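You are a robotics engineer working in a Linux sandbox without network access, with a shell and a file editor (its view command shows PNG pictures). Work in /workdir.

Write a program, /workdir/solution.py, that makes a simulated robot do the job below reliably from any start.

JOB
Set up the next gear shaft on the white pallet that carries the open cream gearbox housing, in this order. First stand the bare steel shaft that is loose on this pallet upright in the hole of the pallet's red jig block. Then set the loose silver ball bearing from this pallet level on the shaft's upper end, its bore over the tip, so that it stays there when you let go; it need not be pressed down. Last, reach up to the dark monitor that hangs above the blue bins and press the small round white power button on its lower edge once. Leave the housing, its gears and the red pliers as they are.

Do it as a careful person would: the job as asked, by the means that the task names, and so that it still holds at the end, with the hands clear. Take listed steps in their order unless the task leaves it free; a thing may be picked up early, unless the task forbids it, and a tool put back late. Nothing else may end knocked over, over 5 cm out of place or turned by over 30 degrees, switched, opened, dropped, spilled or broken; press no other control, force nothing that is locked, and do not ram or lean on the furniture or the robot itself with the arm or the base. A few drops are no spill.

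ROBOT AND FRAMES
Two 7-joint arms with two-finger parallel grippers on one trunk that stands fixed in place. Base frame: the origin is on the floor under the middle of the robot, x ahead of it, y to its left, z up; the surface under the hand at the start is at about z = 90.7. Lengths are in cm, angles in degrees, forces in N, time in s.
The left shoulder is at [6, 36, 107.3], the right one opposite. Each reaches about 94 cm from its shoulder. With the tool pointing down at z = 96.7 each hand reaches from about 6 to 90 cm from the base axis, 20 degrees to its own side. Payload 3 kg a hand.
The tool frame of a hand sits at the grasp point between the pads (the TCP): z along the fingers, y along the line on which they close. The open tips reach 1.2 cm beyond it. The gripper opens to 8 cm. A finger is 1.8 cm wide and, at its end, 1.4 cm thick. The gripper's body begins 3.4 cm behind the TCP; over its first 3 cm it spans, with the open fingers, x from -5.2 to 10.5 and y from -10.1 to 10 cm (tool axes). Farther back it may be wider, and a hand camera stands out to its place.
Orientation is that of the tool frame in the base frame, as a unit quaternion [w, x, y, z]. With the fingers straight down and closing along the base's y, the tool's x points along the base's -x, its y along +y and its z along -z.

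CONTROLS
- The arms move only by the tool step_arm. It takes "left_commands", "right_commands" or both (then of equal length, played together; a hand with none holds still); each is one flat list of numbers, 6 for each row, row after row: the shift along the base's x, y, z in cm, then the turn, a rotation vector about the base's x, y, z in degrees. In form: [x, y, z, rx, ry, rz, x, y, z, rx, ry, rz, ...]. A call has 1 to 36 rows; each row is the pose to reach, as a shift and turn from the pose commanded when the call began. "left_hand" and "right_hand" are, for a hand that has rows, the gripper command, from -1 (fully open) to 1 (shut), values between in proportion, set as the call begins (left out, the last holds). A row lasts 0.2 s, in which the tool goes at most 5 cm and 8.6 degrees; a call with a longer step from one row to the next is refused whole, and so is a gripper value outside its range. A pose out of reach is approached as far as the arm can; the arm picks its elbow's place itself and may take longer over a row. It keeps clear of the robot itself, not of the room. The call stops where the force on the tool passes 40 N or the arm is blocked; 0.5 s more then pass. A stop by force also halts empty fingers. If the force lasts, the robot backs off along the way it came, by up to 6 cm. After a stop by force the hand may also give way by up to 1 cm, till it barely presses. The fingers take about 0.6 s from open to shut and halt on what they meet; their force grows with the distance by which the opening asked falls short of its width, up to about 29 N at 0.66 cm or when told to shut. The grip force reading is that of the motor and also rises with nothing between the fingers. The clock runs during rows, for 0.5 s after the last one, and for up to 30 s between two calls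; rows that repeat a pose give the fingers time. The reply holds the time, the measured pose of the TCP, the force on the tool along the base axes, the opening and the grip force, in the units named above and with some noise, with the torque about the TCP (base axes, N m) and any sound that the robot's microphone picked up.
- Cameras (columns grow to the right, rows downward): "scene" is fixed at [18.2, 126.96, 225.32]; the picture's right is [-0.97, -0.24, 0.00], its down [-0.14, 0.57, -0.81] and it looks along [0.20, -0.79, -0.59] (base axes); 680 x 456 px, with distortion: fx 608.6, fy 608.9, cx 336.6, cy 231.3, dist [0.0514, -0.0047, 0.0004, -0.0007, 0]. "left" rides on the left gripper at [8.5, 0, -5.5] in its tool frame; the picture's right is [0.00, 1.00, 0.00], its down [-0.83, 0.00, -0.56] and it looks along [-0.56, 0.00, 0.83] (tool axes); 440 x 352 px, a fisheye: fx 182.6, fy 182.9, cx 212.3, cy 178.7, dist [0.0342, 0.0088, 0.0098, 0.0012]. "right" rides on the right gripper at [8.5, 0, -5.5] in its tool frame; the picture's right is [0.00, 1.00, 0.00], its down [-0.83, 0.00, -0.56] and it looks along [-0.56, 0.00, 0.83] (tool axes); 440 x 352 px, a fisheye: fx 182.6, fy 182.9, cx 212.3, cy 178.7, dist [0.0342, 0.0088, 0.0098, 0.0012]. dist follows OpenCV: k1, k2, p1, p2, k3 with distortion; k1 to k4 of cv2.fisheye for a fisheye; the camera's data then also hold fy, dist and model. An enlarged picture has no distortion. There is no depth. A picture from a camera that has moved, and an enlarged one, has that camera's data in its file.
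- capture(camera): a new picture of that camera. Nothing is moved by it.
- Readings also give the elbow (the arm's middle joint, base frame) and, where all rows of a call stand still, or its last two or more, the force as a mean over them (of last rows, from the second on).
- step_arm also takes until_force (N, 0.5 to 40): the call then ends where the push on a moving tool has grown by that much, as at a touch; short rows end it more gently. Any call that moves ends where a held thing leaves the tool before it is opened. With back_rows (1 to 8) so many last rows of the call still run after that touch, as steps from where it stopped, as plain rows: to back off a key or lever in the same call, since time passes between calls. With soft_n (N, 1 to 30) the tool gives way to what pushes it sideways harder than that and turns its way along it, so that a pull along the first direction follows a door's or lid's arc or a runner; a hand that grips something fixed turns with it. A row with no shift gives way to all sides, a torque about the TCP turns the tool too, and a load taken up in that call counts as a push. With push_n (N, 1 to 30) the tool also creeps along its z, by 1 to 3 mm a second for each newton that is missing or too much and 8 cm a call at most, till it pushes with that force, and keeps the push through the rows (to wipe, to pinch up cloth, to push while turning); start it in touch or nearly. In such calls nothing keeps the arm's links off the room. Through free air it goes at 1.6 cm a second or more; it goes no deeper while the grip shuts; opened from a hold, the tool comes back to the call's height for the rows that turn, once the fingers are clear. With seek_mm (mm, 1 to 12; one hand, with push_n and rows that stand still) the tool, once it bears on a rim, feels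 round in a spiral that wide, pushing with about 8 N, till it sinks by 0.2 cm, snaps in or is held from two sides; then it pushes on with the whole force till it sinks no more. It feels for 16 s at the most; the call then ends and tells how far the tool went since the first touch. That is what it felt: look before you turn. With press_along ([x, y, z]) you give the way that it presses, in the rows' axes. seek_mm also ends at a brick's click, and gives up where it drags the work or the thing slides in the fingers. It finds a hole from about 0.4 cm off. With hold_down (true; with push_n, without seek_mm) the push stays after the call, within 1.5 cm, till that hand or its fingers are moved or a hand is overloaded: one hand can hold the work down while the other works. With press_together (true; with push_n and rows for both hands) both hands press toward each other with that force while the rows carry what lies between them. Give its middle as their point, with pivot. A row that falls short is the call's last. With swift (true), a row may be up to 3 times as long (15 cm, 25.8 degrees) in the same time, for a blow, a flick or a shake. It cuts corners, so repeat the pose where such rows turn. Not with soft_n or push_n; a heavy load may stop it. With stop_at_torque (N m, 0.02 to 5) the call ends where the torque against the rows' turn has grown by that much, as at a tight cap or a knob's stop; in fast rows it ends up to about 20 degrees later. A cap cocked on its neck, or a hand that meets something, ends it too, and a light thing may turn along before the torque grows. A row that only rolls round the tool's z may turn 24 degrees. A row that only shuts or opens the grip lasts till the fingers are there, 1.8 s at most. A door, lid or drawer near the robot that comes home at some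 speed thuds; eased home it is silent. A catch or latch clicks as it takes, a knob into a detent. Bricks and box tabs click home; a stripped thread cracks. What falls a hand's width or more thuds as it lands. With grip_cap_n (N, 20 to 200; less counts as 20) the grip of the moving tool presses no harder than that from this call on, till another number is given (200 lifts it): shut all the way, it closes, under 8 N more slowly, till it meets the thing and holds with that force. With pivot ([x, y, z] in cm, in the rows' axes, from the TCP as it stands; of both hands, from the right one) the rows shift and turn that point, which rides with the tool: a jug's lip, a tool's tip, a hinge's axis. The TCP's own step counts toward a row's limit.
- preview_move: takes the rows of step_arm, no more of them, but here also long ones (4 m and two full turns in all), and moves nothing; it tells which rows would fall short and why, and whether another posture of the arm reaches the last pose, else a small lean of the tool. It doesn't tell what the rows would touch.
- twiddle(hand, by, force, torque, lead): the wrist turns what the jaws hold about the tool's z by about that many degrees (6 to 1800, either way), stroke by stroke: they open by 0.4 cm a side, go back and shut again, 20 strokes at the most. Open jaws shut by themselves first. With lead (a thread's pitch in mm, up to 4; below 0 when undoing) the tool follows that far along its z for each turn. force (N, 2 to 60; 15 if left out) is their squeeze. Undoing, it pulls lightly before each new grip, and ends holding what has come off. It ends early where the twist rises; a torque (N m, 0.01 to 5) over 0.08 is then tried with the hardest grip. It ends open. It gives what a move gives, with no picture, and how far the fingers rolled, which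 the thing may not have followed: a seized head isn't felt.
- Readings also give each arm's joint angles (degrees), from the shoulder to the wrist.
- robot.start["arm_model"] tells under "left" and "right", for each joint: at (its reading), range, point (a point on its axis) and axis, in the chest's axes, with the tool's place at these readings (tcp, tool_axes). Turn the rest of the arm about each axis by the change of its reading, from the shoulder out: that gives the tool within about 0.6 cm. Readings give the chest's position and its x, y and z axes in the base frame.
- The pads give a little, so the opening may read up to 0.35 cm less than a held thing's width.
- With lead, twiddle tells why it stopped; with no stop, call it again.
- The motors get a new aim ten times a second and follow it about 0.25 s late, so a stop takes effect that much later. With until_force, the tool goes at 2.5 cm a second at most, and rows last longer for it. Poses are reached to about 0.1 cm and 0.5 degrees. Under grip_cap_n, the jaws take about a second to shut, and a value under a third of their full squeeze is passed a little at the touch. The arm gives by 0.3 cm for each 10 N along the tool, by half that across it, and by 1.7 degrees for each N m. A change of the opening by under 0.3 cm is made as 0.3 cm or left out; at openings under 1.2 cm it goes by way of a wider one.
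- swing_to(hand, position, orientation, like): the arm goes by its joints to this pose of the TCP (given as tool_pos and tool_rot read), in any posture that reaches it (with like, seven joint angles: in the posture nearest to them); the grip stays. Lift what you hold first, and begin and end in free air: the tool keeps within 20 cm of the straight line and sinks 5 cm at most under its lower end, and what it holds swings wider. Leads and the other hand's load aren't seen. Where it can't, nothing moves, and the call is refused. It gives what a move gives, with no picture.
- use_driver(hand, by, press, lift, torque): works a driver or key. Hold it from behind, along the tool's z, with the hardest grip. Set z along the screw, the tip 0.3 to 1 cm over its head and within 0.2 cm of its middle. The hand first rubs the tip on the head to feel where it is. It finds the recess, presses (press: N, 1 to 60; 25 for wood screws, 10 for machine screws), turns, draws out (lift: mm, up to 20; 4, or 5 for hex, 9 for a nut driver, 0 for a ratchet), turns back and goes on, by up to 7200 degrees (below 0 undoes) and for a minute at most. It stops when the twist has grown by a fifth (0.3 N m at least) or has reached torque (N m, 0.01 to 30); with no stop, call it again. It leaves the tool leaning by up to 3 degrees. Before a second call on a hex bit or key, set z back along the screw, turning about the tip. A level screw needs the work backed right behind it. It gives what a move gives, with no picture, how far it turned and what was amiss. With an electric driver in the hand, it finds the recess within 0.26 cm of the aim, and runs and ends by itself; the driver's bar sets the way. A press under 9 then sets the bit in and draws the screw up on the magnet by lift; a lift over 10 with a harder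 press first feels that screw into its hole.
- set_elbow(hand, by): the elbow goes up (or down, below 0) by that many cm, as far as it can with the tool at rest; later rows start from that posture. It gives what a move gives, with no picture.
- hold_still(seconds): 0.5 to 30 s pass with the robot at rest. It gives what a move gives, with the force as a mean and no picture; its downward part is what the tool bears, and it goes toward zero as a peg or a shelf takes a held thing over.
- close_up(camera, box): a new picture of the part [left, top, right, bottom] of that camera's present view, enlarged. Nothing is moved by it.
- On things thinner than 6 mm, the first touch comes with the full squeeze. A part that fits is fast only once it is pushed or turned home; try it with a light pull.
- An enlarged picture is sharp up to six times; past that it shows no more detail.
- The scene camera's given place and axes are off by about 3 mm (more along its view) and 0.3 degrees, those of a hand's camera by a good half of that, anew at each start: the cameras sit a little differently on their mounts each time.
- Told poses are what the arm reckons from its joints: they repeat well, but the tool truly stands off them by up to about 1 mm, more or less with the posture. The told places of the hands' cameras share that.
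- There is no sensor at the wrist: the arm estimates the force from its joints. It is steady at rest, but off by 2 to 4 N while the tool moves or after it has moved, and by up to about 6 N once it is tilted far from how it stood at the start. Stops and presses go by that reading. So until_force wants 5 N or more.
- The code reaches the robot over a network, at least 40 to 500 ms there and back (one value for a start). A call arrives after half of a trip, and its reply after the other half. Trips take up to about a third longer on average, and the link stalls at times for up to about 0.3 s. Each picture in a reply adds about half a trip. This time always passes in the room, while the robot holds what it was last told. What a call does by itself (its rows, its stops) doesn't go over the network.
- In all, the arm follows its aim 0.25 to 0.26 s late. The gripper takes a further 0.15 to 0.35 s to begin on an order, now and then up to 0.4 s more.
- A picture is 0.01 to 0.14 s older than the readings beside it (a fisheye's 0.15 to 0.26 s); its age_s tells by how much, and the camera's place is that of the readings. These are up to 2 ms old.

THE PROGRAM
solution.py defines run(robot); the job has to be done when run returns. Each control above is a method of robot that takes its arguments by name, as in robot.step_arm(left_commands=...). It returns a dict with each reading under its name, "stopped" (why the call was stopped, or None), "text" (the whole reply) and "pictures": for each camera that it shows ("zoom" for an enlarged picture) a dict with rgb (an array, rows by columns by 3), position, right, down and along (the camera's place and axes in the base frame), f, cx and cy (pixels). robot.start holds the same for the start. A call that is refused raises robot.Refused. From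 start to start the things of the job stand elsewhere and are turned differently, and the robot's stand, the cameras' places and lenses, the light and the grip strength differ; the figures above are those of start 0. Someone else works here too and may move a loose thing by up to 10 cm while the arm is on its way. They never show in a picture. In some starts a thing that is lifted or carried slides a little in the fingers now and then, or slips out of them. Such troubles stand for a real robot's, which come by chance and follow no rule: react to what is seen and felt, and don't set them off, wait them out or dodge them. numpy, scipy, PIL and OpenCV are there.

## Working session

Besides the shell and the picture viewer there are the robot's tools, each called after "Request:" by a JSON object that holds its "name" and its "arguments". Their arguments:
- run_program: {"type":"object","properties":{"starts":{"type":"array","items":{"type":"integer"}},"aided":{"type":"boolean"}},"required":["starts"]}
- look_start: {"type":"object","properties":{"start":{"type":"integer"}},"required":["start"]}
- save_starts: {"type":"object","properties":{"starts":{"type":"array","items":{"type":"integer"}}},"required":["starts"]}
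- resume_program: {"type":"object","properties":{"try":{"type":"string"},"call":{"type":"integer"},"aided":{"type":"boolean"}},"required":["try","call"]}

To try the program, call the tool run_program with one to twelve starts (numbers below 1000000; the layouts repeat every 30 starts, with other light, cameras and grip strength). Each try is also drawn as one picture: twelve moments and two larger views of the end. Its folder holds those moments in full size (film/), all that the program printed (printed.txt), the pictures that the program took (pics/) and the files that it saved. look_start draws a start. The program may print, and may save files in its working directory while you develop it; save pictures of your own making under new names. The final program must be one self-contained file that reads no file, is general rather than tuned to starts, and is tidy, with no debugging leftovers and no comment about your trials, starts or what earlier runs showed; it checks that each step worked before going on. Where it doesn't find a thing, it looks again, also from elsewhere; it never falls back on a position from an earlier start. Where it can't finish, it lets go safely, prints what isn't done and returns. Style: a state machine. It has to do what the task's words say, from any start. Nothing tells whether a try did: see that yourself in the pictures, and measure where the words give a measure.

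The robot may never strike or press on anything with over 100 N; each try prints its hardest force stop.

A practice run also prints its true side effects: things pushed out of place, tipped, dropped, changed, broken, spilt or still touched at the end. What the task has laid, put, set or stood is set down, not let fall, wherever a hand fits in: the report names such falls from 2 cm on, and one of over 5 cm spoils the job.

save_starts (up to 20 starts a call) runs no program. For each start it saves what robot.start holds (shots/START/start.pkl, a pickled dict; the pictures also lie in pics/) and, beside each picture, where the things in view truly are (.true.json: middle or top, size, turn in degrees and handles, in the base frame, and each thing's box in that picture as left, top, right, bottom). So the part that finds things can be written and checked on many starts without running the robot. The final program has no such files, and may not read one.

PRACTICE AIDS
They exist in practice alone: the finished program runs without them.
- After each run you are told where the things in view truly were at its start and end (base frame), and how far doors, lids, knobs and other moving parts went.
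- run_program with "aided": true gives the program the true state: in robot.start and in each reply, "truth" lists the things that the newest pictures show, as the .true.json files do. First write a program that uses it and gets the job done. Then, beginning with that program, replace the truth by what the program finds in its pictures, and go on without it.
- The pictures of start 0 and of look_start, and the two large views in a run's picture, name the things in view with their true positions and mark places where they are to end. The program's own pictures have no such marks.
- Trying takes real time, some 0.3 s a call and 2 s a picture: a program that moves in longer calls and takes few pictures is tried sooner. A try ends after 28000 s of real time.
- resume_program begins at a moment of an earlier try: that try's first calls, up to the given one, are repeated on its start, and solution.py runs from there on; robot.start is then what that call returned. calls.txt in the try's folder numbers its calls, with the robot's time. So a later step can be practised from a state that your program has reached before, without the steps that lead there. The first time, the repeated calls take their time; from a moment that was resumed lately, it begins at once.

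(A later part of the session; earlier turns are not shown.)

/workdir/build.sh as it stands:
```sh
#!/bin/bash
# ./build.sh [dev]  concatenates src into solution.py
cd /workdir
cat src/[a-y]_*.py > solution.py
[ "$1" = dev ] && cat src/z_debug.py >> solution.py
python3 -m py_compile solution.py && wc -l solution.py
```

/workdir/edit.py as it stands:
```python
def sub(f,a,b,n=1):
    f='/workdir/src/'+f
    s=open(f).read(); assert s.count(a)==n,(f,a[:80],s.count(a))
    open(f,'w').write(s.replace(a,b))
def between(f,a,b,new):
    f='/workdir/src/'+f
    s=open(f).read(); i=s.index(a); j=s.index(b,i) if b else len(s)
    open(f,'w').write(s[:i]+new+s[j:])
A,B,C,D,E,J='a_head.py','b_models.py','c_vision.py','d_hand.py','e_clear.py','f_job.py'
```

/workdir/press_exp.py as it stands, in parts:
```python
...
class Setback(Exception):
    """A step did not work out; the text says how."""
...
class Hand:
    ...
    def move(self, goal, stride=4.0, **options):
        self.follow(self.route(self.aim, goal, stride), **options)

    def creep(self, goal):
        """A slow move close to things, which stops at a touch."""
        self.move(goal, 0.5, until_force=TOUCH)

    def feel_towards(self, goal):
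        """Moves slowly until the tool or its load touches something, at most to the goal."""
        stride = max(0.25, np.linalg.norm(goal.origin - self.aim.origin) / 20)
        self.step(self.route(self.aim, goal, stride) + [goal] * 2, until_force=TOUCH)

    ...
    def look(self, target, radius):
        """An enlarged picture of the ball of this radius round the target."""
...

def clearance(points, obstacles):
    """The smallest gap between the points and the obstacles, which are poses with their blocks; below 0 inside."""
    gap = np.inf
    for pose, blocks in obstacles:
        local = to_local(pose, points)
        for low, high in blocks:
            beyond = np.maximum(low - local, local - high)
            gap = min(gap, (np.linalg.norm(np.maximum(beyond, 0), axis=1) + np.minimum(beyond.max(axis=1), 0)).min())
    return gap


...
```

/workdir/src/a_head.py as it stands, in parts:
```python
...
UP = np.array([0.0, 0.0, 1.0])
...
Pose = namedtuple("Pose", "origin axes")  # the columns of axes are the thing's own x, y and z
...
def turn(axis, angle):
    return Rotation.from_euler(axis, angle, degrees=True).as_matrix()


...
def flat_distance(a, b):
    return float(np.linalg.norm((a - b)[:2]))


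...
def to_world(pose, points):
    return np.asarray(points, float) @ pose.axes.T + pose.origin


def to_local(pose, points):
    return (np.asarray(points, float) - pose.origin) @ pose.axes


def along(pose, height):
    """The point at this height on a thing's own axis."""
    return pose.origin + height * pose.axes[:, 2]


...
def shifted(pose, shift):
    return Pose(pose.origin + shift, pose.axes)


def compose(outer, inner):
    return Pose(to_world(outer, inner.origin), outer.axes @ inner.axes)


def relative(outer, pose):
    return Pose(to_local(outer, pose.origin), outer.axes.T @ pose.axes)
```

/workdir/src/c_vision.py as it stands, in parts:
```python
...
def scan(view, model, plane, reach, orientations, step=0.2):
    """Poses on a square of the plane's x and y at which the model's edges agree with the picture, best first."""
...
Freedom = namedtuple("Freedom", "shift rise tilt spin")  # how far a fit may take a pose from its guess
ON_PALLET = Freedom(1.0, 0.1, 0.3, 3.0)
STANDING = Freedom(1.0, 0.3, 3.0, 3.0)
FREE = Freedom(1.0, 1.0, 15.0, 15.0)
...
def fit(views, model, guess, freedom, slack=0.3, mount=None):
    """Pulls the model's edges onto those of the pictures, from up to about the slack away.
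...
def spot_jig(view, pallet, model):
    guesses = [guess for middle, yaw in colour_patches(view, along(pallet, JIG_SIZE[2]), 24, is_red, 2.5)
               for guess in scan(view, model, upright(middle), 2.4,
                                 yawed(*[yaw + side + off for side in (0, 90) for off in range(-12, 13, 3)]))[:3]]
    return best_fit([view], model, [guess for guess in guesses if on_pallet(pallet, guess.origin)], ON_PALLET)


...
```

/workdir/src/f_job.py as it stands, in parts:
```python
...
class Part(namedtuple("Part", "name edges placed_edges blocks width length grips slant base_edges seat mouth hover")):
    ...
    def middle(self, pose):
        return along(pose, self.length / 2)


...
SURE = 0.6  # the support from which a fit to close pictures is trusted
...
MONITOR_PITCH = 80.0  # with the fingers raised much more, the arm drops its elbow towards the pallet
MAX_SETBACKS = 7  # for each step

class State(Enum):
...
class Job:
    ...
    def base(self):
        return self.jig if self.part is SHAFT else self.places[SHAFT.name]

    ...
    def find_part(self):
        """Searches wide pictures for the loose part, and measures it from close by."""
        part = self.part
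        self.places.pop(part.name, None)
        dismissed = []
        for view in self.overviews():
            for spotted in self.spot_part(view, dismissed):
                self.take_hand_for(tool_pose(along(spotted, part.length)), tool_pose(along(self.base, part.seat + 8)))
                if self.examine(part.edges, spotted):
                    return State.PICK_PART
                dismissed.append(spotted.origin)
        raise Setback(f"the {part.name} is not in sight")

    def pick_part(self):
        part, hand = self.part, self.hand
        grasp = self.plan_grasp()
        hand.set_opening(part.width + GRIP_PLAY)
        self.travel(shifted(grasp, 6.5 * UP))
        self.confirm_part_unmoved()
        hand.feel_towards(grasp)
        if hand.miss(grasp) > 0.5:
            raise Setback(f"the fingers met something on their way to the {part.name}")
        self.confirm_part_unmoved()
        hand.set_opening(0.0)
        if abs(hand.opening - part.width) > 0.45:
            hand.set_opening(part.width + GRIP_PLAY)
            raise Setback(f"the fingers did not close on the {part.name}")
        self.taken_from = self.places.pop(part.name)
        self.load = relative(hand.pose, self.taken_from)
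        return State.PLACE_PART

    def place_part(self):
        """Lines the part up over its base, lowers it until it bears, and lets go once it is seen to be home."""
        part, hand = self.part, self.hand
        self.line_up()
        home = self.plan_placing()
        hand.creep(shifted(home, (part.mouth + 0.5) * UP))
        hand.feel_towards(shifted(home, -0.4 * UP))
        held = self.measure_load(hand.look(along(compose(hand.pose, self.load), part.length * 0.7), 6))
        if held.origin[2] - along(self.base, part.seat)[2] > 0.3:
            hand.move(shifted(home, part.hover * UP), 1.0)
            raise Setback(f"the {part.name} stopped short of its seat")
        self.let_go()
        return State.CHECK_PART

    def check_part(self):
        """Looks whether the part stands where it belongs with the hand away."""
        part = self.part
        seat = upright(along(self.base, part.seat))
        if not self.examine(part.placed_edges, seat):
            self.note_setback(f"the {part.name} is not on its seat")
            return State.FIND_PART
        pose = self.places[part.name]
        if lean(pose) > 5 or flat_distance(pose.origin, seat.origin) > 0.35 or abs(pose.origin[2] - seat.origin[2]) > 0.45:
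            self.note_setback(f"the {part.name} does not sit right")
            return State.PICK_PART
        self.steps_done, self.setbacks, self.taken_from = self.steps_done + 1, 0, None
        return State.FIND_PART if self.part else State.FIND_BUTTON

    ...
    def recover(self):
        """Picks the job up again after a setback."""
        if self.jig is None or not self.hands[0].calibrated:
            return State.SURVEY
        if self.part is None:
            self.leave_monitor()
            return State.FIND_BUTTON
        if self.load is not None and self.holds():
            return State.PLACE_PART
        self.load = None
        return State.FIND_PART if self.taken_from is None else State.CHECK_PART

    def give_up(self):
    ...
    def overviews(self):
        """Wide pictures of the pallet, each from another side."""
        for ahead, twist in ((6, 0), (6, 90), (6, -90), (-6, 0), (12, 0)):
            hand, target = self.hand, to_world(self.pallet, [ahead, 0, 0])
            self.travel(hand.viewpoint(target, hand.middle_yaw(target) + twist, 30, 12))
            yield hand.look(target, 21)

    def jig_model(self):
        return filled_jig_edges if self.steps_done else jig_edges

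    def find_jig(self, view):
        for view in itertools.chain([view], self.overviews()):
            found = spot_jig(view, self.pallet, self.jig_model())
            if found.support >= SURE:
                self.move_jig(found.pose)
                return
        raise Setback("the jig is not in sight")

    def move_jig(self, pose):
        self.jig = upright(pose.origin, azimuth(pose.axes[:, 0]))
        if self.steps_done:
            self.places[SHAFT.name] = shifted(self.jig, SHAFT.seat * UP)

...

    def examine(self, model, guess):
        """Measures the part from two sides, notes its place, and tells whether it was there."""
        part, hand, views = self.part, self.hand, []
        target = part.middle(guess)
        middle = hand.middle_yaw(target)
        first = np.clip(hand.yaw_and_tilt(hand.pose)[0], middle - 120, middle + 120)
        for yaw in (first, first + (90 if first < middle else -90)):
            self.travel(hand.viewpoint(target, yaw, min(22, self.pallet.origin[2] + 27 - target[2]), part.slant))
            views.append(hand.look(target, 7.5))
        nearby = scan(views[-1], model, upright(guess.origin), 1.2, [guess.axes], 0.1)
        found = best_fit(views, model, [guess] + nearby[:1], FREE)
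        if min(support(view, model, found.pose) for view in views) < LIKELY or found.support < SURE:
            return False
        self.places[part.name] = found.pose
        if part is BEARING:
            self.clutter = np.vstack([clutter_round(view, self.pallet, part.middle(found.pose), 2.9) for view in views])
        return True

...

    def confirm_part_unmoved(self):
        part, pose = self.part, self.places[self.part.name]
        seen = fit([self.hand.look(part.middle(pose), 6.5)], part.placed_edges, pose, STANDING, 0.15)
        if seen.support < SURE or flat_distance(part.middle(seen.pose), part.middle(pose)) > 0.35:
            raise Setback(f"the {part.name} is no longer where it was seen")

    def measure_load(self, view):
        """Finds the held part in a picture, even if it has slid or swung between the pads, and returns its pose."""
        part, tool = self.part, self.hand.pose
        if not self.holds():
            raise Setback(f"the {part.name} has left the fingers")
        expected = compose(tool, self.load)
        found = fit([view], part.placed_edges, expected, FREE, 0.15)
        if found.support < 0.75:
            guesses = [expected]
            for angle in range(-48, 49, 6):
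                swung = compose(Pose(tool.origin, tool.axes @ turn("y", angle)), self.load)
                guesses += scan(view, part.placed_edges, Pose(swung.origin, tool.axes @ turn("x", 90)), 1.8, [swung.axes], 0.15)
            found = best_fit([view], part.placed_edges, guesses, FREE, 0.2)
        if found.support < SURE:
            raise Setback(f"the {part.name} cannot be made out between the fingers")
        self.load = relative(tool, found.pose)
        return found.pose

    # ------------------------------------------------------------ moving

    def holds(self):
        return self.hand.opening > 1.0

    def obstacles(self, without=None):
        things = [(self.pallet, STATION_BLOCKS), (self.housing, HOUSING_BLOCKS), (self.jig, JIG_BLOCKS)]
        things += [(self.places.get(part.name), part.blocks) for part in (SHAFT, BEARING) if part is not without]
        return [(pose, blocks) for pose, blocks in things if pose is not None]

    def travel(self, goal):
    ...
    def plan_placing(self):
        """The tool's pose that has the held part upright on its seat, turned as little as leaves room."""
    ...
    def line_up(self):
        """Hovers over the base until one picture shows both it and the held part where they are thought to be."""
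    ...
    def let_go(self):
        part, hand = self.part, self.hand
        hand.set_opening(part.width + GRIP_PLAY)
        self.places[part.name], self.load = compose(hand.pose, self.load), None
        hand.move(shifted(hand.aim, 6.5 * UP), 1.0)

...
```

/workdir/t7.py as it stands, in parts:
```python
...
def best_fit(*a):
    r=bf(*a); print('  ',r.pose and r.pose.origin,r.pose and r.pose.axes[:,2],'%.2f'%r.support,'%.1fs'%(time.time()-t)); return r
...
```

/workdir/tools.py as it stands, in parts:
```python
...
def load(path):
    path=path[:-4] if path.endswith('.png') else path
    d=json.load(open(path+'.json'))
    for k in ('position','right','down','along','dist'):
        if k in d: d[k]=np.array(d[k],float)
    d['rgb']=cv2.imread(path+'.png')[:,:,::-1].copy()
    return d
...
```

```bash
cd /workdir && cat > /tmp/e.py <<'EOF'
exec(open('/workdir/edit.py').read())
between(E,"def clearance(points, obstacles):",None,'''def gaps(points, obstacles):
    """How far each point is from the obstacles, which are poses with their blocks; below 0 inside."""
    gap = np.inf
    for pose, blocks in obstacles:
        local = to_local(pose, points)
        for low, high in blocks:
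            beyond = np.maximum(low - local, local - high)
            gap = np.minimum(gap, np.linalg.norm(np.maximum(beyond, 0), axis=-1) + np.minimum(beyond.max(axis=-1), 0))
    return gap


def clearance(points, obstacles):
    return gaps(points, obstacles).min()


''')
between(J,"    def confirm_part_unmoved(self):","    # ------------------------------------------------------------ moving",'''    def confirm_part_unmoved(self):
        """Checks as much of the part as other things leave in sight."""
        part, pose = self.part, self.places[self.part.name]
        view = self.hand.look(part.middle(pose), 6.5)
        edges = part.placed_edges(to_local(pose, view.camera.origin))
        sights = np.linspace(to_world(pose, edges[:, :3]), view.camera.origin, 30)
        in_sight = gaps(sights, self.obstacles(part)).min(axis=0) > 0.1
        if in_sight.mean() < 0.3:
            return
        seen = fit([view], lambda eye: edges[in_sight], pose, STANDING, 0.15)
        if seen.support < SURE or flat_distance(part.middle(seen.pose), part.middle(pose)) > 0.35:
            raise Setback(f"the {part.name} is no longer where it was seen")

    def measure_load(self, view):
        """Finds the held part in a picture, even if it has slid or swung between the pads, and returns its pose."""
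        part, tool = self.part, self.hand.pose
        if not self.holds():
            raise Setback(f"the {part.name} has left the fingers")
        expected = compose(tool, self.load)
        found = fit([view], part.placed_edges, expected, FREE, 0.15)
        if found.support < 0.75:
            between_pads = Pose(expected.origin, tool.axes @ turn("x", 90))
            swings = [tool.axes @ turn("y", angle) @ self.load.axes for angle in range(-48, 49, 6)]
            guesses = scan(view, part.placed_edges, between_pads, 1.2 + 0.5 * part.length, swings, 0.15)
            found = best_fit([view], part.placed_edges, [expected] + guesses[:10], FREE, 0.2)
        if found.support < SURE:
            raise Setback(f"the {part.name} cannot be made out between the fingers")
        self.load = relative(tool, found.pose)
        return found.pose

    def look_at_load(self):
        return self.measure_load(self.hand.look(along(compose(self.hand.pose, self.load), 0.7 * self.part.length), 7))

''')
sub(J,'''        self.load = relative(hand.pose, self.taken_from)
        return State.PLACE_PART''','''        self.load = relative(hand.pose, self.taken_from)
        hand.move(shifted(hand.aim, 4.5 * UP), 1.0)
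        return State.PLACE_PART''')
between(J,"        self.line_up()\n","        self.let_go()\n        return State.CHECK_PART",'''        self.look_at_load()
        self.line_up()
        home = self.plan_placing()
        hand.creep(shifted(home, (part.mouth + 0.5) * UP))
        hand.feel_towards(shifted(home, -0.6 * UP))
        if not hand.stopped or abs(self.look_at_load().origin[2] - along(self.base, part.seat)[2]) > 0.3:
            hand.move(shifted(hand.aim, (home.origin[2] + part.hover - hand.aim.origin[2]) * UP), 1.0)
            raise Setback(f"the {part.name} did not come to bear on its seat")
''')
sub(J,'''        return State.FIND_PART if self.taken_from is None else State.CHECK_PART
''','''        over_base = flat_distance(self.hand.pose.origin, self.base.origin) < 3
        return State.CHECK_PART if over_base and self.taken_from else State.FIND_PART
''')
between(J,"    def find_jig(self, view):","    def move_jig(",'''    def sees_jig(self, view):
        """Notes the jig's place if this picture shows it."""
        found = spot_jig(view, self.pallet, self.jig_model())
        if found.support >= SURE:
            self.move_jig(found.pose)
        return found.support >= SURE

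    def find_jig(self, view):
        if not self.sees_jig(view) and not any(map(self.sees_jig, self.overviews())):
            raise Setback("the jig is not in sight")

''')
sub(J,'''        for view in self.overviews():
            for spotted in''','''        for view in self.overviews():
            self.sees_jig(view)
            for spotted in''')
sub(J,"self.examine(part.edges, spotted)","self.examine(part.edges, spotted, part.slant)")
sub(J,"self.examine(part.placed_edges, seat)","self.examine(part.placed_edges, seat, 30)")
sub(J,"def examine(self, model, guess):","def examine(self, model, guess, slant):")
sub(J,"27 - target[2]), part.slant))","27 - target[2]), slant))")
sub(J,'''        found = best_fit(views, model, [guess] + nearby[:1], FREE)
''','''        found, leaning = (best_fit(views, model, [guess] + nearby[:1], freedom) for freedom in (RESTING, FREE))
        if leaning.support > found.support + 0.02:
            found = leaning
''')
sub(C,"STANDING = Freedom(","RESTING = Freedom(1.0, 1.0, 0.1, 15.0)\nSTANDING = Freedom(")
sub(J,"MAX_SETBACKS = 7","MAX_SETBACKS = 10")
EOF
python3 /tmp/e.py && ./build.sh dev && grep -h "bearing_edges 2\|shaft_edges 2" runs/021_start*/log.txt | awk '{print $2,$(NF-5),$(NF-4),$(NF-2)}' | sort | awk '{printf "%s %s %s | ", substr($1,1,4),$3,$4}'
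```

```text
1215 solution.py
bear 0.2') 0.83 | bear 0.4') 0.83 | bear 0.4') 0.83 | bear 0.5') 0.82 | bear 0.5') 0.83 | bear 0.5') 0.84 | bear 0.6') 0.78 | bear 0.7') 0.82 | bear 0.7') 0.86 | bear 0.8') 0.82 | bear 0.8') 0.85 | bear 0.9') 0.83 | bear 0.9') 0.84 | bear 1.0') 0.78 | bear 1.1') 0.82 | bear 1.2') 0.82 | bear 1.3') 0.84 | bear 1.4') 0.80 | bear 1.4') 0.81 | bear 1.4') 0.88 | bear 1.7') 0.82 | bear 1.7') 0.88 | bear 1.8') 0.81 | bear 1.9') 0.85 | bear 13.4') 0.31 | bear 2.1') 0.83 | bear 2.2') 0.84 | bear 2.3') 0.85 | bear 2.3') 0.87 | bear 2.7') 0.88 | bear 2.9') 0.80 | bear 2.9') 0.86 | bear 3.0') 0.82 | bear 3.1') 0.79 | bear 3.1') 0.81 | bear 4.2') 0.84 | bear 4.7') 0.79 | seat 0.1') 0.77 | seat 0.1') 0.80 | seat 0.1') 0.81 | seat 0.1') 0.82 | seat 0.1') 0.84 | seat 0.1') 0.85 | seat 0.2') 0.76 | seat 0.2') 0.81 | seat 0.2') 0.81 | seat 0.2') 0.84 | seat 0.2') 0.87 | seat 0.3') 0.79 | seat 2.9') 0.12 | seat 4.9') 0.12 | shaf 0.1') 0.83 | shaf 0.1') 0.85 | shaf 0.1') 0.85 | shaf 0.1') 0.85 | shaf 0.1') 0.85 | shaf 0.1') 0.86 | shaf 0.2') 0.75 | shaf 0.2') 0.81 | shaf 0.2') 0.85 | shaf 0.3') 0.77 | shaf 0.3') 0.78 | shaf 0.3') 0.82 | shaf 0.3') 0.86 | shaf 0.9') 0.80 | 
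```

```bash
cd /workdir && ls && wc src/*.py
```

```text
__pycache__
brief.py
build.sh
data1.py
dev.py
edit.py
explore_head.py
fits.py
ik.py
lg.py
log.txt
mont.py
pics
press_exp.py
press_head.py
press_tail.py
pstat.py
runs
short.py
shots
solution.py
src
start0
t1.py
t2.py
t3.py
t4.py
t5.py
t6.py
t7.py
tools.py
view
  114   440  3555 src/a_head.py
  111   628  4839 src/b_models.py
  234  1491 12170 src/c_vision.py
  129   784  6702 src/d_hand.py
   50   341  2549 src/e_clear.py
  508  2635 25114 src/f_job.py
   69   454  3567 src/z_debug.py
 1215  6773 58496 total
```

```bash
cd /workdir && cat src/f_job.py
```

```text
# ---------------------------------------------------------------- the job

class Part(namedtuple("Part", "name edges placed_edges blocks width length grips slant base_edges seat mouth hover")):
    """A thing to be placed.

    grips: pitches of the tool against the part, each with the TCP's height on it, in order of preference
    slant: the slant from which it is best looked at
    seat:  its height in the end, in the frame of its base, which is the thing it is put in or on
    mouth: how far above the seat it may first touch the base
    hover: how far above the seat it leaves the base in view
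    """

    def middle(self, pose):
        return along(pose, self.length / 2)


SHAFT = Part("shaft", shaft_edges, seated_shaft_edges, SHAFT_BLOCKS, SHAFT_WIDTH, SHAFT_LENGTH,
             grips=[(0, 7.9), (-20, 7.7), (20, 7.7), (45, 6.9), (-65, 6.9)], slant=27,
             base_edges=jig_edges, seat=-HOLE_DEPTH, mouth=HOLE_DEPTH, hover=HOLE_DEPTH + 3.0)
BEARING = Part("bearing", bearing_edges, bearing_edges, BEARING_BLOCKS, BEARING_WIDTH, BEARING_HEIGHT,
               grips=[(0, 1.2), (-20, 1.2), (20, 1.2), (-35, 1.2), (35, 1.2), (-65, 0.7)], slant=12,
               base_edges=seated_shaft_edges, seat=SHAFT_SEAT, mouth=SHAFT_LENGTH - SHAFT_SEAT, hover=4.6)

STEPS = ["stand the shaft in the jig", "set the bearing on the shaft", "press the monitor's power button"]
SURE = 0.6  # the support from which a fit to close pictures is trusted
LIKELY = 0.45  # the same for a wide picture
GRIP_PLAY = 1.6  # how much wider than the part the fingers are opened
MONITOR_PITCH = 80.0  # with the fingers raised much more, the arm drops its elbow towards the pallet
MAX_SETBACKS = 10  # for each step


class State(Enum):
    SURVEY = "survey"
    FIND_PART = "find_part"
    PICK_PART = "pick_part"
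    PLACE_PART = "place_part"
    CHECK_PART = "check_part"
    FIND_BUTTON = "find_button"
    CHECK_SCREEN = "check_screen"
    PRESS_BUTTON = "press_button"
    RECOVER = "recover"
    GIVE_UP = "give_up"
    PARK = "park"
    END = None


class Job:
    """The state machine. Each state is a method that returns the next state or raises a Setback."""

    def __init__(self, robot):
        self.robot = robot
        self.hands = [Hand(robot, "right"), Hand(robot, "left")]
        self.hand = self.hands[0]
        self.steps_done = 0
        self.setbacks = 0
        self.pallet = self.housing = self.jig = self.button = None
        self.places = {}  # the pose of each part that has been seen and is not in the hand, by name
        self.clutter = np.zeros((0, 3))
        self.load = None  # the pose of the held part in the tool's frame
        self.taken_from = None
        self.dark_glow = None  # the screen's glow before the press

    def run(self):
        state = State.SURVEY
        while state is not State.END:
            try:
                state = getattr(self, state.value)()
            except (Setback, self.robot.Refused) as trouble:
                self.note_setback(trouble)
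                state = {State.GIVE_UP: State.PARK, State.PARK: State.END}.get(state, State.RECOVER)
            if self.setbacks > MAX_SETBACKS and state not in (State.PARK, State.END):
                state = State.GIVE_UP
        for step in STEPS[self.steps_done:]:
            print("Not done:", step)

    def note_setback(self, trouble):
        print(f"Setback: {trouble}.")
        self.setbacks += 1

    @property
    def part(self):
        return (SHAFT, BEARING, None, None)[self.steps_done]

    @property
    def base(self):
        return self.jig if self.part is SHAFT else self.places[SHAFT.name]

    # ------------------------------------------------------------ states

    def survey(self):
        """Finds the pallet by its housing, and the jig on it."""
        for hand in self.hands:
            hand.move(hand.rest)
        for back, aside in ((0, 0), (0, -14), (0, 14), (6, 0)):
            self.hand.move(tool_pose(WORK_AREA + [-back, aside, 34], pitch=-10))
            view = self.hand.look(WORK_AREA + [0, aside, 0], 30)
            housing = spot_housing(view)
            if housing.support < LIKELY:
                continue
            pallet = spot_pallet(view, housing.pose)
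            if pallet.support < LIKELY:
                continue
            self.housing, self.pallet = (upright(pose.origin, azimuth(pose.axes[:, 0])) for pose in (housing.pose, pallet.pose))
            self.find_jig(view)
            self.calibrate()
            return State.FIND_PART
        raise Setback("the pallet with the open housing is not in sight")

    def find_part(self):
        """Searches wide pictures for the loose part, and measures it from close by."""
        part = self.part
        self.places.pop(part.name, None)
        dismissed = []
        for view in self.overviews():
            self.sees_jig(view)
            for spotted in self.spot_part(view, dismissed):
                self.take_hand_for(tool_pose(along(spotted, part.length)), tool_pose(along(self.base, part.seat + 8)))
                if self.examine(part.edges, spotted, part.slant):
                    return State.PICK_PART
                dismissed.append(spotted.origin)
        raise Setback(f"the {part.name} is not in sight")

    def pick_part(self):
        part, hand = self.part, self.hand
        grasp = self.plan_grasp()
        hand.set_opening(part.width + GRIP_PLAY)
        self.travel(shifted(grasp, 6.5 * UP))
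        self.confirm_part_unmoved()
        hand.feel_towards(grasp)
        if hand.miss(grasp) > 0.5:
            raise Setback(f"the fingers met something on their way to the {part.name}")
        self.confirm_part_unmoved()
        hand.set_opening(0.0)
        if abs(hand.opening - part.width) > 0.45:
            hand.set_opening(part.width + GRIP_PLAY)
            raise Setback(f"the fingers did not close on the {part.name}")
        self.taken_from = self.places.pop(part.name)
        self.load = relative(hand.pose, self.taken_from)
        hand.move(shifted(hand.aim, 4.5 * UP), 1.0)
        return State.PLACE_PART

    def place_part(self):
        """Lines the part up over its base, lowers it until it bears, and lets go once it is seen to be home."""
        part, hand = self.part, self.hand
        self.look_at_load()
        self.line_up()
        home = self.plan_placing()
        hand.creep(shifted(home, (part.mouth + 0.5) * UP))
        hand.feel_towards(shifted(home, -0.6 * UP))
        if not hand.stopped or abs(self.look_at_load().origin[2] - along(self.base, part.seat)[2]) > 0.3:
            hand.move(shifted(hand.aim, (home.origin[2] + part.hover - hand.aim.origin[2]) * UP), 1.0)
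            raise Setback(f"the {part.name} did not come to bear on its seat")
        self.let_go()
        return State.CHECK_PART

    def check_part(self):
        """Looks whether the part stands where it belongs with the hand away."""
        part = self.part
        seat = upright(along(self.base, part.seat))
        if not self.examine(part.placed_edges, seat, 30):
            self.note_setback(f"the {part.name} is not on its seat")
            return State.FIND_PART
        pose = self.places[part.name]
        if lean(pose) > 5 or flat_distance(pose.origin, seat.origin) > 0.35 or abs(pose.origin[2] - seat.origin[2]) > 0.45:
            self.note_setback(f"the {part.name} does not sit right")
            return State.PICK_PART
        self.steps_done, self.setbacks, self.taken_from = self.steps_done + 1, 0, None
        return State.FIND_PART if self.part else State.FIND_BUTTON

    def find_button(self):
        """Searches the monitor's lower edge for the button, and measures it from several sides."""
        self.change_hand(self.hands[0])
        hand = self.hand
        self.travel(self.ready_pose())
        hand.set_opening(FULL_OPENING)
        for yaw, aside in ((0, 0), (-15, 0), (15, 0), (0, 14), (0, -14)):
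            target = self.pallet.origin + MONITOR_FROM_PALLET + [0, aside, 0]
            hand.move(hand.viewpoint(target, yaw, 33, 120, MONITOR_PITCH))
            spotted = spot_button(hand.look(target, 15), target)
            if spotted.support >= SURE and self.measure_button(spotted.pose):
                return State.CHECK_SCREEN
        raise Setback("the power button is not in sight")

    def check_screen(self):
        """The screen lights up when the press has taken."""
        hand, screen = self.hand, to_world(self.button, [0, 5, 0])
        hand.move(hand.viewpoint(screen, 0, 24, 116, MONITOR_PITCH))
        glow = screen_glow(hand.look(screen, 9), self.button)
        if self.dark_glow is None:
            self.dark_glow = glow
        elif glow > 2 * self.dark_glow:
            self.steps_done += 1
            return State.PARK
        else:
            self.note_setback("the screen is still dark")
        return State.PRESS_BUTTON

    def press_button(self):
        """Pushes the button and backs off in the same move."""
        hand = self.hand
        hand.move(self.poking_pose(8.0))
        hand.move(self.poking_pose(3.0), 1.5)
        hand.creep(self.poking_pose(0.6))
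        gaps = [*np.arange(0.6, -0.9, -0.1), 0.6, 2.1]
        hand.step([self.poking_pose(gap) for gap in gaps], until_force=TOUCH, back_rows=2)
        hand.move(self.poking_pose(8.0))
        return State.CHECK_SCREEN

    def recover(self):
        """Picks the job up again after a setback."""
        if self.jig is None or not self.hands[0].calibrated:
            return State.SURVEY
        if self.part is None:
            self.leave_monitor()
            return State.FIND_BUTTON
        if self.load is not None and self.holds():
            return State.PLACE_PART
        self.load = None
        over_base = flat_distance(self.hand.pose.origin, self.base.origin) < 3
        return State.CHECK_PART if over_base and self.taken_from else State.FIND_PART

    def give_up(self):
        """Puts a held part back where it was taken from."""
        if self.load is not None and self.holds():
            spot = compose(self.taken_from, relative(self.load, upright([0, 0, 0])))
            self.travel(shifted(spot, 2.5 * UP))
            self.hand.feel_towards(shifted(spot, -0.5 * UP))
            self.let_go()
        return State.PARK

    def park(self):
        self.leave_monitor()
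        self.rest_hand()
        return State.END

    # ------------------------------------------------------------ looking

    def overviews(self):
        """Wide pictures of the pallet, each from another side."""
        for ahead, twist in ((6, 0), (6, 90), (6, -90), (-6, 0), (12, 0)):
            hand, target = self.hand, to_world(self.pallet, [ahead, 0, 0])
            self.travel(hand.viewpoint(target, hand.middle_yaw(target) + twist, 30, 12))
            yield hand.look(target, 21)

    def jig_model(self):
        return filled_jig_edges if self.steps_done else jig_edges

    def sees_jig(self, view):
        """Notes the jig's place if this picture shows it."""
        found = spot_jig(view, self.pallet, self.jig_model())
        if found.support >= SURE:
            self.move_jig(found.pose)
        return found.support >= SURE

    def find_jig(self, view):
        if not self.sees_jig(view) and not any(map(self.sees_jig, self.overviews())):
            raise Setback("the jig is not in sight")

    def move_jig(self, pose):
        self.jig = upright(pose.origin, azimuth(pose.axes[:, 0]))
        if self.steps_done:
            self.places[SHAFT.name] = shifted(self.jig, SHAFT.seat * UP)

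    def calibrate(self):
        """Finds how the camera sits on the hand, from the jig as seen with the hand turned and pitched both ways."""
        hand, model = self.hand, self.jig_model()
        for _ in range(3):
            views, middle = [], hand.middle_yaw(self.jig.origin)
            for twist, pitch in ((-90, 0), (0, 30), (0, -25), (90, 0)):
                self.travel(hand.viewpoint(self.jig.origin, middle - twist * hand.outward, 22, 15 + 0.7 * pitch, pitch))
                views.append(hand.look(self.jig.origin, 9))
            found = fit(views, model, self.jig, Freedom(1.0, 0.5, 0.2, 3.0), 0.6, hand.mount)
            if min(support(view, model, found.pose) for view in views) >= SURE:
                hand.mount, hand.calibrated = found.mount, True
                rise = found.pose.origin[2] - JIG_SIZE[2] - self.pallet.origin[2]
                self.pallet = shifted(self.pallet, rise * UP)
                self.housing = shifted(self.housing, (self.pallet.origin[2] + HOUSING_HEIGHT - self.housing.origin[2]) * UP)
                self.move_jig(found.pose)
                return
            self.find_jig(next(self.overviews()))
        raise Setback("the camera cannot be calibrated on the jig")

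    def spot_part(self, view, dismissed):
        """Likely poses of the loose part in a wide picture: on the pallet or on the jig, on its end or on its side."""
        part = self.part
        on_side = [axes @ turn("y", 90) for axes in yawed(*range(0, 360, 6))]
        for top, reach in ((self.pallet, 21), (self.jig, 7)):
            for rise, orientations, step in ((0, yawed(0), 0.2), (part.width / 2, on_side, 0.3)):
                guesses = (guess for guess in scan(view, part.edges, shifted(top, rise * UP), reach, orientations, step)
                           if on_pallet(self.pallet, part.middle(guess), -1.0)
                           and clearance([part.middle(guess)], self.obstacles()) > 0.3
                           and all(np.linalg.norm(guess.origin - place) > 0.7 for place in dismissed))
                found = best_fit([view], part.edges, itertools.islice(guesses, 10), ON_PALLET, step)
                if found.support >= LIKELY:
                    yield found.pose

    def examine(self, model, guess, slant):
        """Measures the part from two sides, notes its place, and tells whether it was there."""
        part, hand, views = self.part, self.hand, []
        target = part.middle(guess)
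        middle = hand.middle_yaw(target)
        first = np.clip(hand.yaw_and_tilt(hand.pose)[0], middle - 120, middle + 120)
        for yaw in (first, first + (90 if first < middle else -90)):
            self.travel(hand.viewpoint(target, yaw, min(22, self.pallet.origin[2] + 27 - target[2]), slant))
            views.append(hand.look(target, 7.5))
        nearby = scan(views[-1], model, upright(guess.origin), 1.2, [guess.axes], 0.1)
        found, leaning = (best_fit(views, model, [guess] + nearby[:1], freedom) for freedom in (RESTING, FREE))
        if leaning.support > found.support + 0.02:
            found = leaning
        if min(support(view, model, found.pose) for view in views) < LIKELY or found.support < SURE:
            return False
        self.places[part.name] = found.pose
        if part is BEARING:
            self.clutter = np.vstack([clutter_round(view, self.pallet, part.middle(found.pose), 2.9) for view in views])
        return True

    def measure_button(self, guess):
        """Finds the button where the lines of sight from three sides meet, and tells whether it was there."""
        hand, eyes, sights = self.hand, [], []
        for yaw, distance, slant in ((-12, 26, 120), (25, 20, 120), (5, 18, 132)):
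            hand.move(hand.viewpoint(guess.origin, yaw, distance, slant, MONITOR_PITCH))
            view = hand.look(guess.origin, 6)
            nearby = scan(view, button_edges, guess, 2.4, [guess.axes], 0.1)
            seen = best_fit([view], button_edges, [guess] + nearby[:1], Freedom(1.0, 1.0, 3.0, 3.0), 0.2)
            if seen.support < SURE:
                return False
            eyes.append(view.camera.origin)
            sights.append(unit(seen.pose.origin - view.camera.origin))
            guess = seen.pose
        middle, spread = meeting_point(np.array(eyes), np.array(sights))
        if spread > 0.3:
            return False
        self.button = Pose(middle, guess.axes)
        return True

    def confirm_part_unmoved(self):
        """Checks as much of the part as other things leave in sight."""
        part, pose = self.part, self.places[self.part.name]
        view = self.hand.look(part.middle(pose), 6.5)
        edges = part.placed_edges(to_local(pose, view.camera.origin))
        sights = np.linspace(to_world(pose, edges[:, :3]), view.camera.origin, 30)
        in_sight = gaps(sights, self.obstacles(part)).min(axis=0) > 0.1
        if in_sight.mean() < 0.3:
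            return
        seen = fit([view], lambda eye: edges[in_sight], pose, STANDING, 0.15)
        if seen.support < SURE or flat_distance(part.middle(seen.pose), part.middle(pose)) > 0.35:
            raise Setback(f"the {part.name} is no longer where it was seen")

    def measure_load(self, view):
        """Finds the held part in a picture, even if it has slid or swung between the pads, and returns its pose."""
        part, tool = self.part, self.hand.pose
        if not self.holds():
            raise Setback(f"the {part.name} has left the fingers")
        expected = compose(tool, self.load)
        found = fit([view], part.placed_edges, expected, FREE, 0.15)
        if found.support < 0.75:
            between_pads = Pose(expected.origin, tool.axes @ turn("x", 90))
            swings = [tool.axes @ turn("y", angle) @ self.load.axes for angle in range(-48, 49, 6)]
            guesses = scan(view, part.placed_edges, between_pads, 1.2 + 0.5 * part.length, swings, 0.15)
            found = best_fit([view], part.placed_edges, [expected] + guesses[:10], FREE, 0.2)
        if found.support < SURE:
            raise Setback(f"the {part.name} cannot be made out between the fingers")
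        self.load = relative(tool, found.pose)
        return found.pose

    def look_at_load(self):
        return self.measure_load(self.hand.look(along(compose(self.hand.pose, self.load), 0.7 * self.part.length), 7))

    # ------------------------------------------------------------ moving

    def holds(self):
        return self.hand.opening > 1.0

    def obstacles(self, without=None):
        things = [(self.pallet, STATION_BLOCKS), (self.housing, HOUSING_BLOCKS), (self.jig, JIG_BLOCKS)]
        things += [(self.places.get(part.name), part.blocks) for part in (SHAFT, BEARING) if part is not without]
        return [(pose, blocks) for pose, blocks in things if pose is not None]

    def travel(self, goal):
        """Goes to the goal straight, or else over the lowest level at which hand and load stay clear."""
        hand, obstacles = self.hand, self.obstacles()
        points, stride = np.vstack([HAND_SKIN, finger_skin(hand.opening)]), 4.0
        if self.load is not None:
            points, stride = np.vstack([points, to_world(self.load, skin(self.part.blocks, 1.0))]), 2.0

        def is_clear(start, end):
            swept = np.vstack([to_world(pose, points) for pose in [start] + hand.route(start, end, 2.0)])
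            return clearance(swept, obstacles) > 1.3 and swept[:, 2].min() > self.pallet.origin[2] + 2.5

        if is_clear(hand.aim, goal):
            return hand.move(goal, stride)
        low, high = sorted([hand.aim.origin[2], goal.origin[2]])
        for level in np.concatenate([np.linspace(high, low, 4), high + np.arange(1, 20)]):
            start, end = (shifted(pose, (level - pose.origin[2]) * UP) for pose in (hand.aim, goal))
            if is_clear(start, end):
                return hand.follow(hand.route(hand.aim, start, 1.5) + [start] + hand.route(start, end, stride)
                                   + [end] + hand.route(end, goal, 1.5))
        raise Setback("there is no clear way")

    def ready_pose(self):
        """Over the pallet, and far enough back for the wrist to rise past the monitor."""
        return tool_pose(self.pallet.origin + [0, 8 * self.hand.outward, 25])

    def rest_hand(self):
        if self.pallet is not None and self.hand.miss(self.hand.rest) > 2:
            self.travel(self.ready_pose())
        self.hand.move(self.hand.rest)

    def change_hand(self, hand):
        if hand is not self.hand:
            self.rest_hand()
            self.hand = hand
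            hand.move(self.ready_pose())
        if not hand.calibrated:
            self.calibrate()

    def take_hand_for(self, *poses):
        """Changes hands if the one at work would have to stretch for these poses and the other less so."""
        def stretch(hand):
            return max(hand.stretch(pose) for pose in poses)

        self.change_hand(min(self.hands, key=stretch) if stretch(self.hand) > FULL_STRETCH - 5 else self.hand)

    def plan_grasp(self):
        """The tool's pose on the part that leaves the most room, with no more pitch than is needed."""
        part, hand, pose = self.part, self.hand, self.places[self.part.name]
        fingers, obstacles, floor = finger_skin(part.width + GRIP_PLAY), self.obstacles(part), self.pallet.origin[2]
        clutter = cKDTree(self.clutter[:, :2])
        best_merit, best = -np.inf, None
        for pitch, height in part.grips:
            for spin in range(0, 360, 5):
                grasp = compose(pose, tool_pose(height * UP, spin, pitch))
                lift = max(0.0, floor + 0.25 - to_world(grasp, fingers)[:, 2].min())
                grasp = shifted(grasp, lift * UP)
                tips, body = to_world(grasp, fingers), to_world(grasp, HAND_SKIN)
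                if lift > 0.65 or body[:, 2].min() < floor + 0.6 or not hand.reaches(shifted(grasp, 6.5 * UP)):
                    continue
                room = clearance(np.vstack([points + rise * UP for points in (tips, body) for rise in (0, 3)]), obstacles)
                low = tips[tips[:, 2] < floor + 1.6]
                if len(low) and clutter.n:
                    room = min(room, clutter.query(low[:, :2])[0].min())
                merit = min(room, 1.5) - abs(pitch) / 30 - hand.twist(grasp) / 1000
                if room > 0.15 and merit > best_merit:
                    best_merit, best = merit, grasp
            if best_merit > 0.7:
                break
        if best is None:
            raise Setback(f"there is no room to grasp the {part.name}")
        return best

    def plan_placing(self):
        """The tool's pose that has the held part upright on its seat, turned as little as leaves room."""
        part, hand = self.part, self.hand
        points = np.vstack([HAND_SKIN, finger_skin(part.width + GRIP_PLAY)])
        obstacles = self.obstacles(SHAFT)
        level = aligning(hand.pose.axes @ self.load.axes[:, 2], UP) @ hand.pose.axes
        for needed in (1.5, 0.4):
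            for spin in sorted(range(-180, 180, 10), key=abs):
                axes = turn("z", spin) @ level
                home = Pose(along(self.base, part.seat) - axes @ self.load.origin, axes)
                if hand.reaches(shifted(home, part.hover * UP)) and clearance(to_world(home, points), obstacles) > needed:
                    return home
        raise Setback(f"there is no room to set the {part.name} down")

    def line_up(self):
        """Hovers over the base until one picture shows both it and the held part where they are thought to be."""
        part, hand = self.part, self.hand
        for _ in range(5):
            self.travel(shifted(self.plan_placing(), part.hover * UP))
            mouth = along(self.base, part.seat + part.mouth)
            view = hand.look((mouth + hand.pose.origin) / 2 + (1.5 if part is SHAFT else -1.0) * UP, 8)
            held = self.measure_load(view)
            base = fit([view], part.base_edges, self.base, ON_PALLET if part is SHAFT else Freedom(1.0, 0.1, 1.0, 1.0), 0.25)
            if base.support < LIKELY:
                self.find_jig(view)
                continue
            if part is SHAFT:
                self.move_jig(base.pose)
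            else:
                self.places[SHAFT.name] = base.pose
            if lean(held) < 2 and flat_distance(held.origin, along(self.base, part.seat)) < 0.5:
                return
        raise Setback(f"the {part.name} cannot be lined up")

    def let_go(self):
        part, hand = self.part, self.hand
        hand.set_opening(part.width + GRIP_PLAY)
        self.places[part.name], self.load = compose(hand.pose, self.load), None
        hand.move(shifted(hand.aim, 6.5 * UP), 1.0)

    def poking_pose(self, gap):
        """The right tool's pose with one corner of an open finger this far before the button.

        The tool is slanted both ways, since a flat finger tip makes the button rattle and switch twice.
        """
        axes = tool_pose(self.button.origin, azimuth(-self.button.axes[:, 2]) + 30, 68).axes @ turn("z", 65)
        return Pose(along(self.button, gap) - axes @ [-0.85, FULL_OPENING / 2 + 1.35, FINGER_TIP], axes)

    def leave_monitor(self):
        hand = self.hand
        if self.part is None and angle_between(hand.pose.axes[:, 2], -UP) > 50:
            hand.move(shifted(hand.aim, -6 * hand.aim.axes[:, 2]), 2.0)
            hand.move(tool_pose(self.ready_pose().origin + [4, 0, 18], pitch=60))
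            hand.move(self.ready_pose())


def run(robot):
    Job(robot).run()
```

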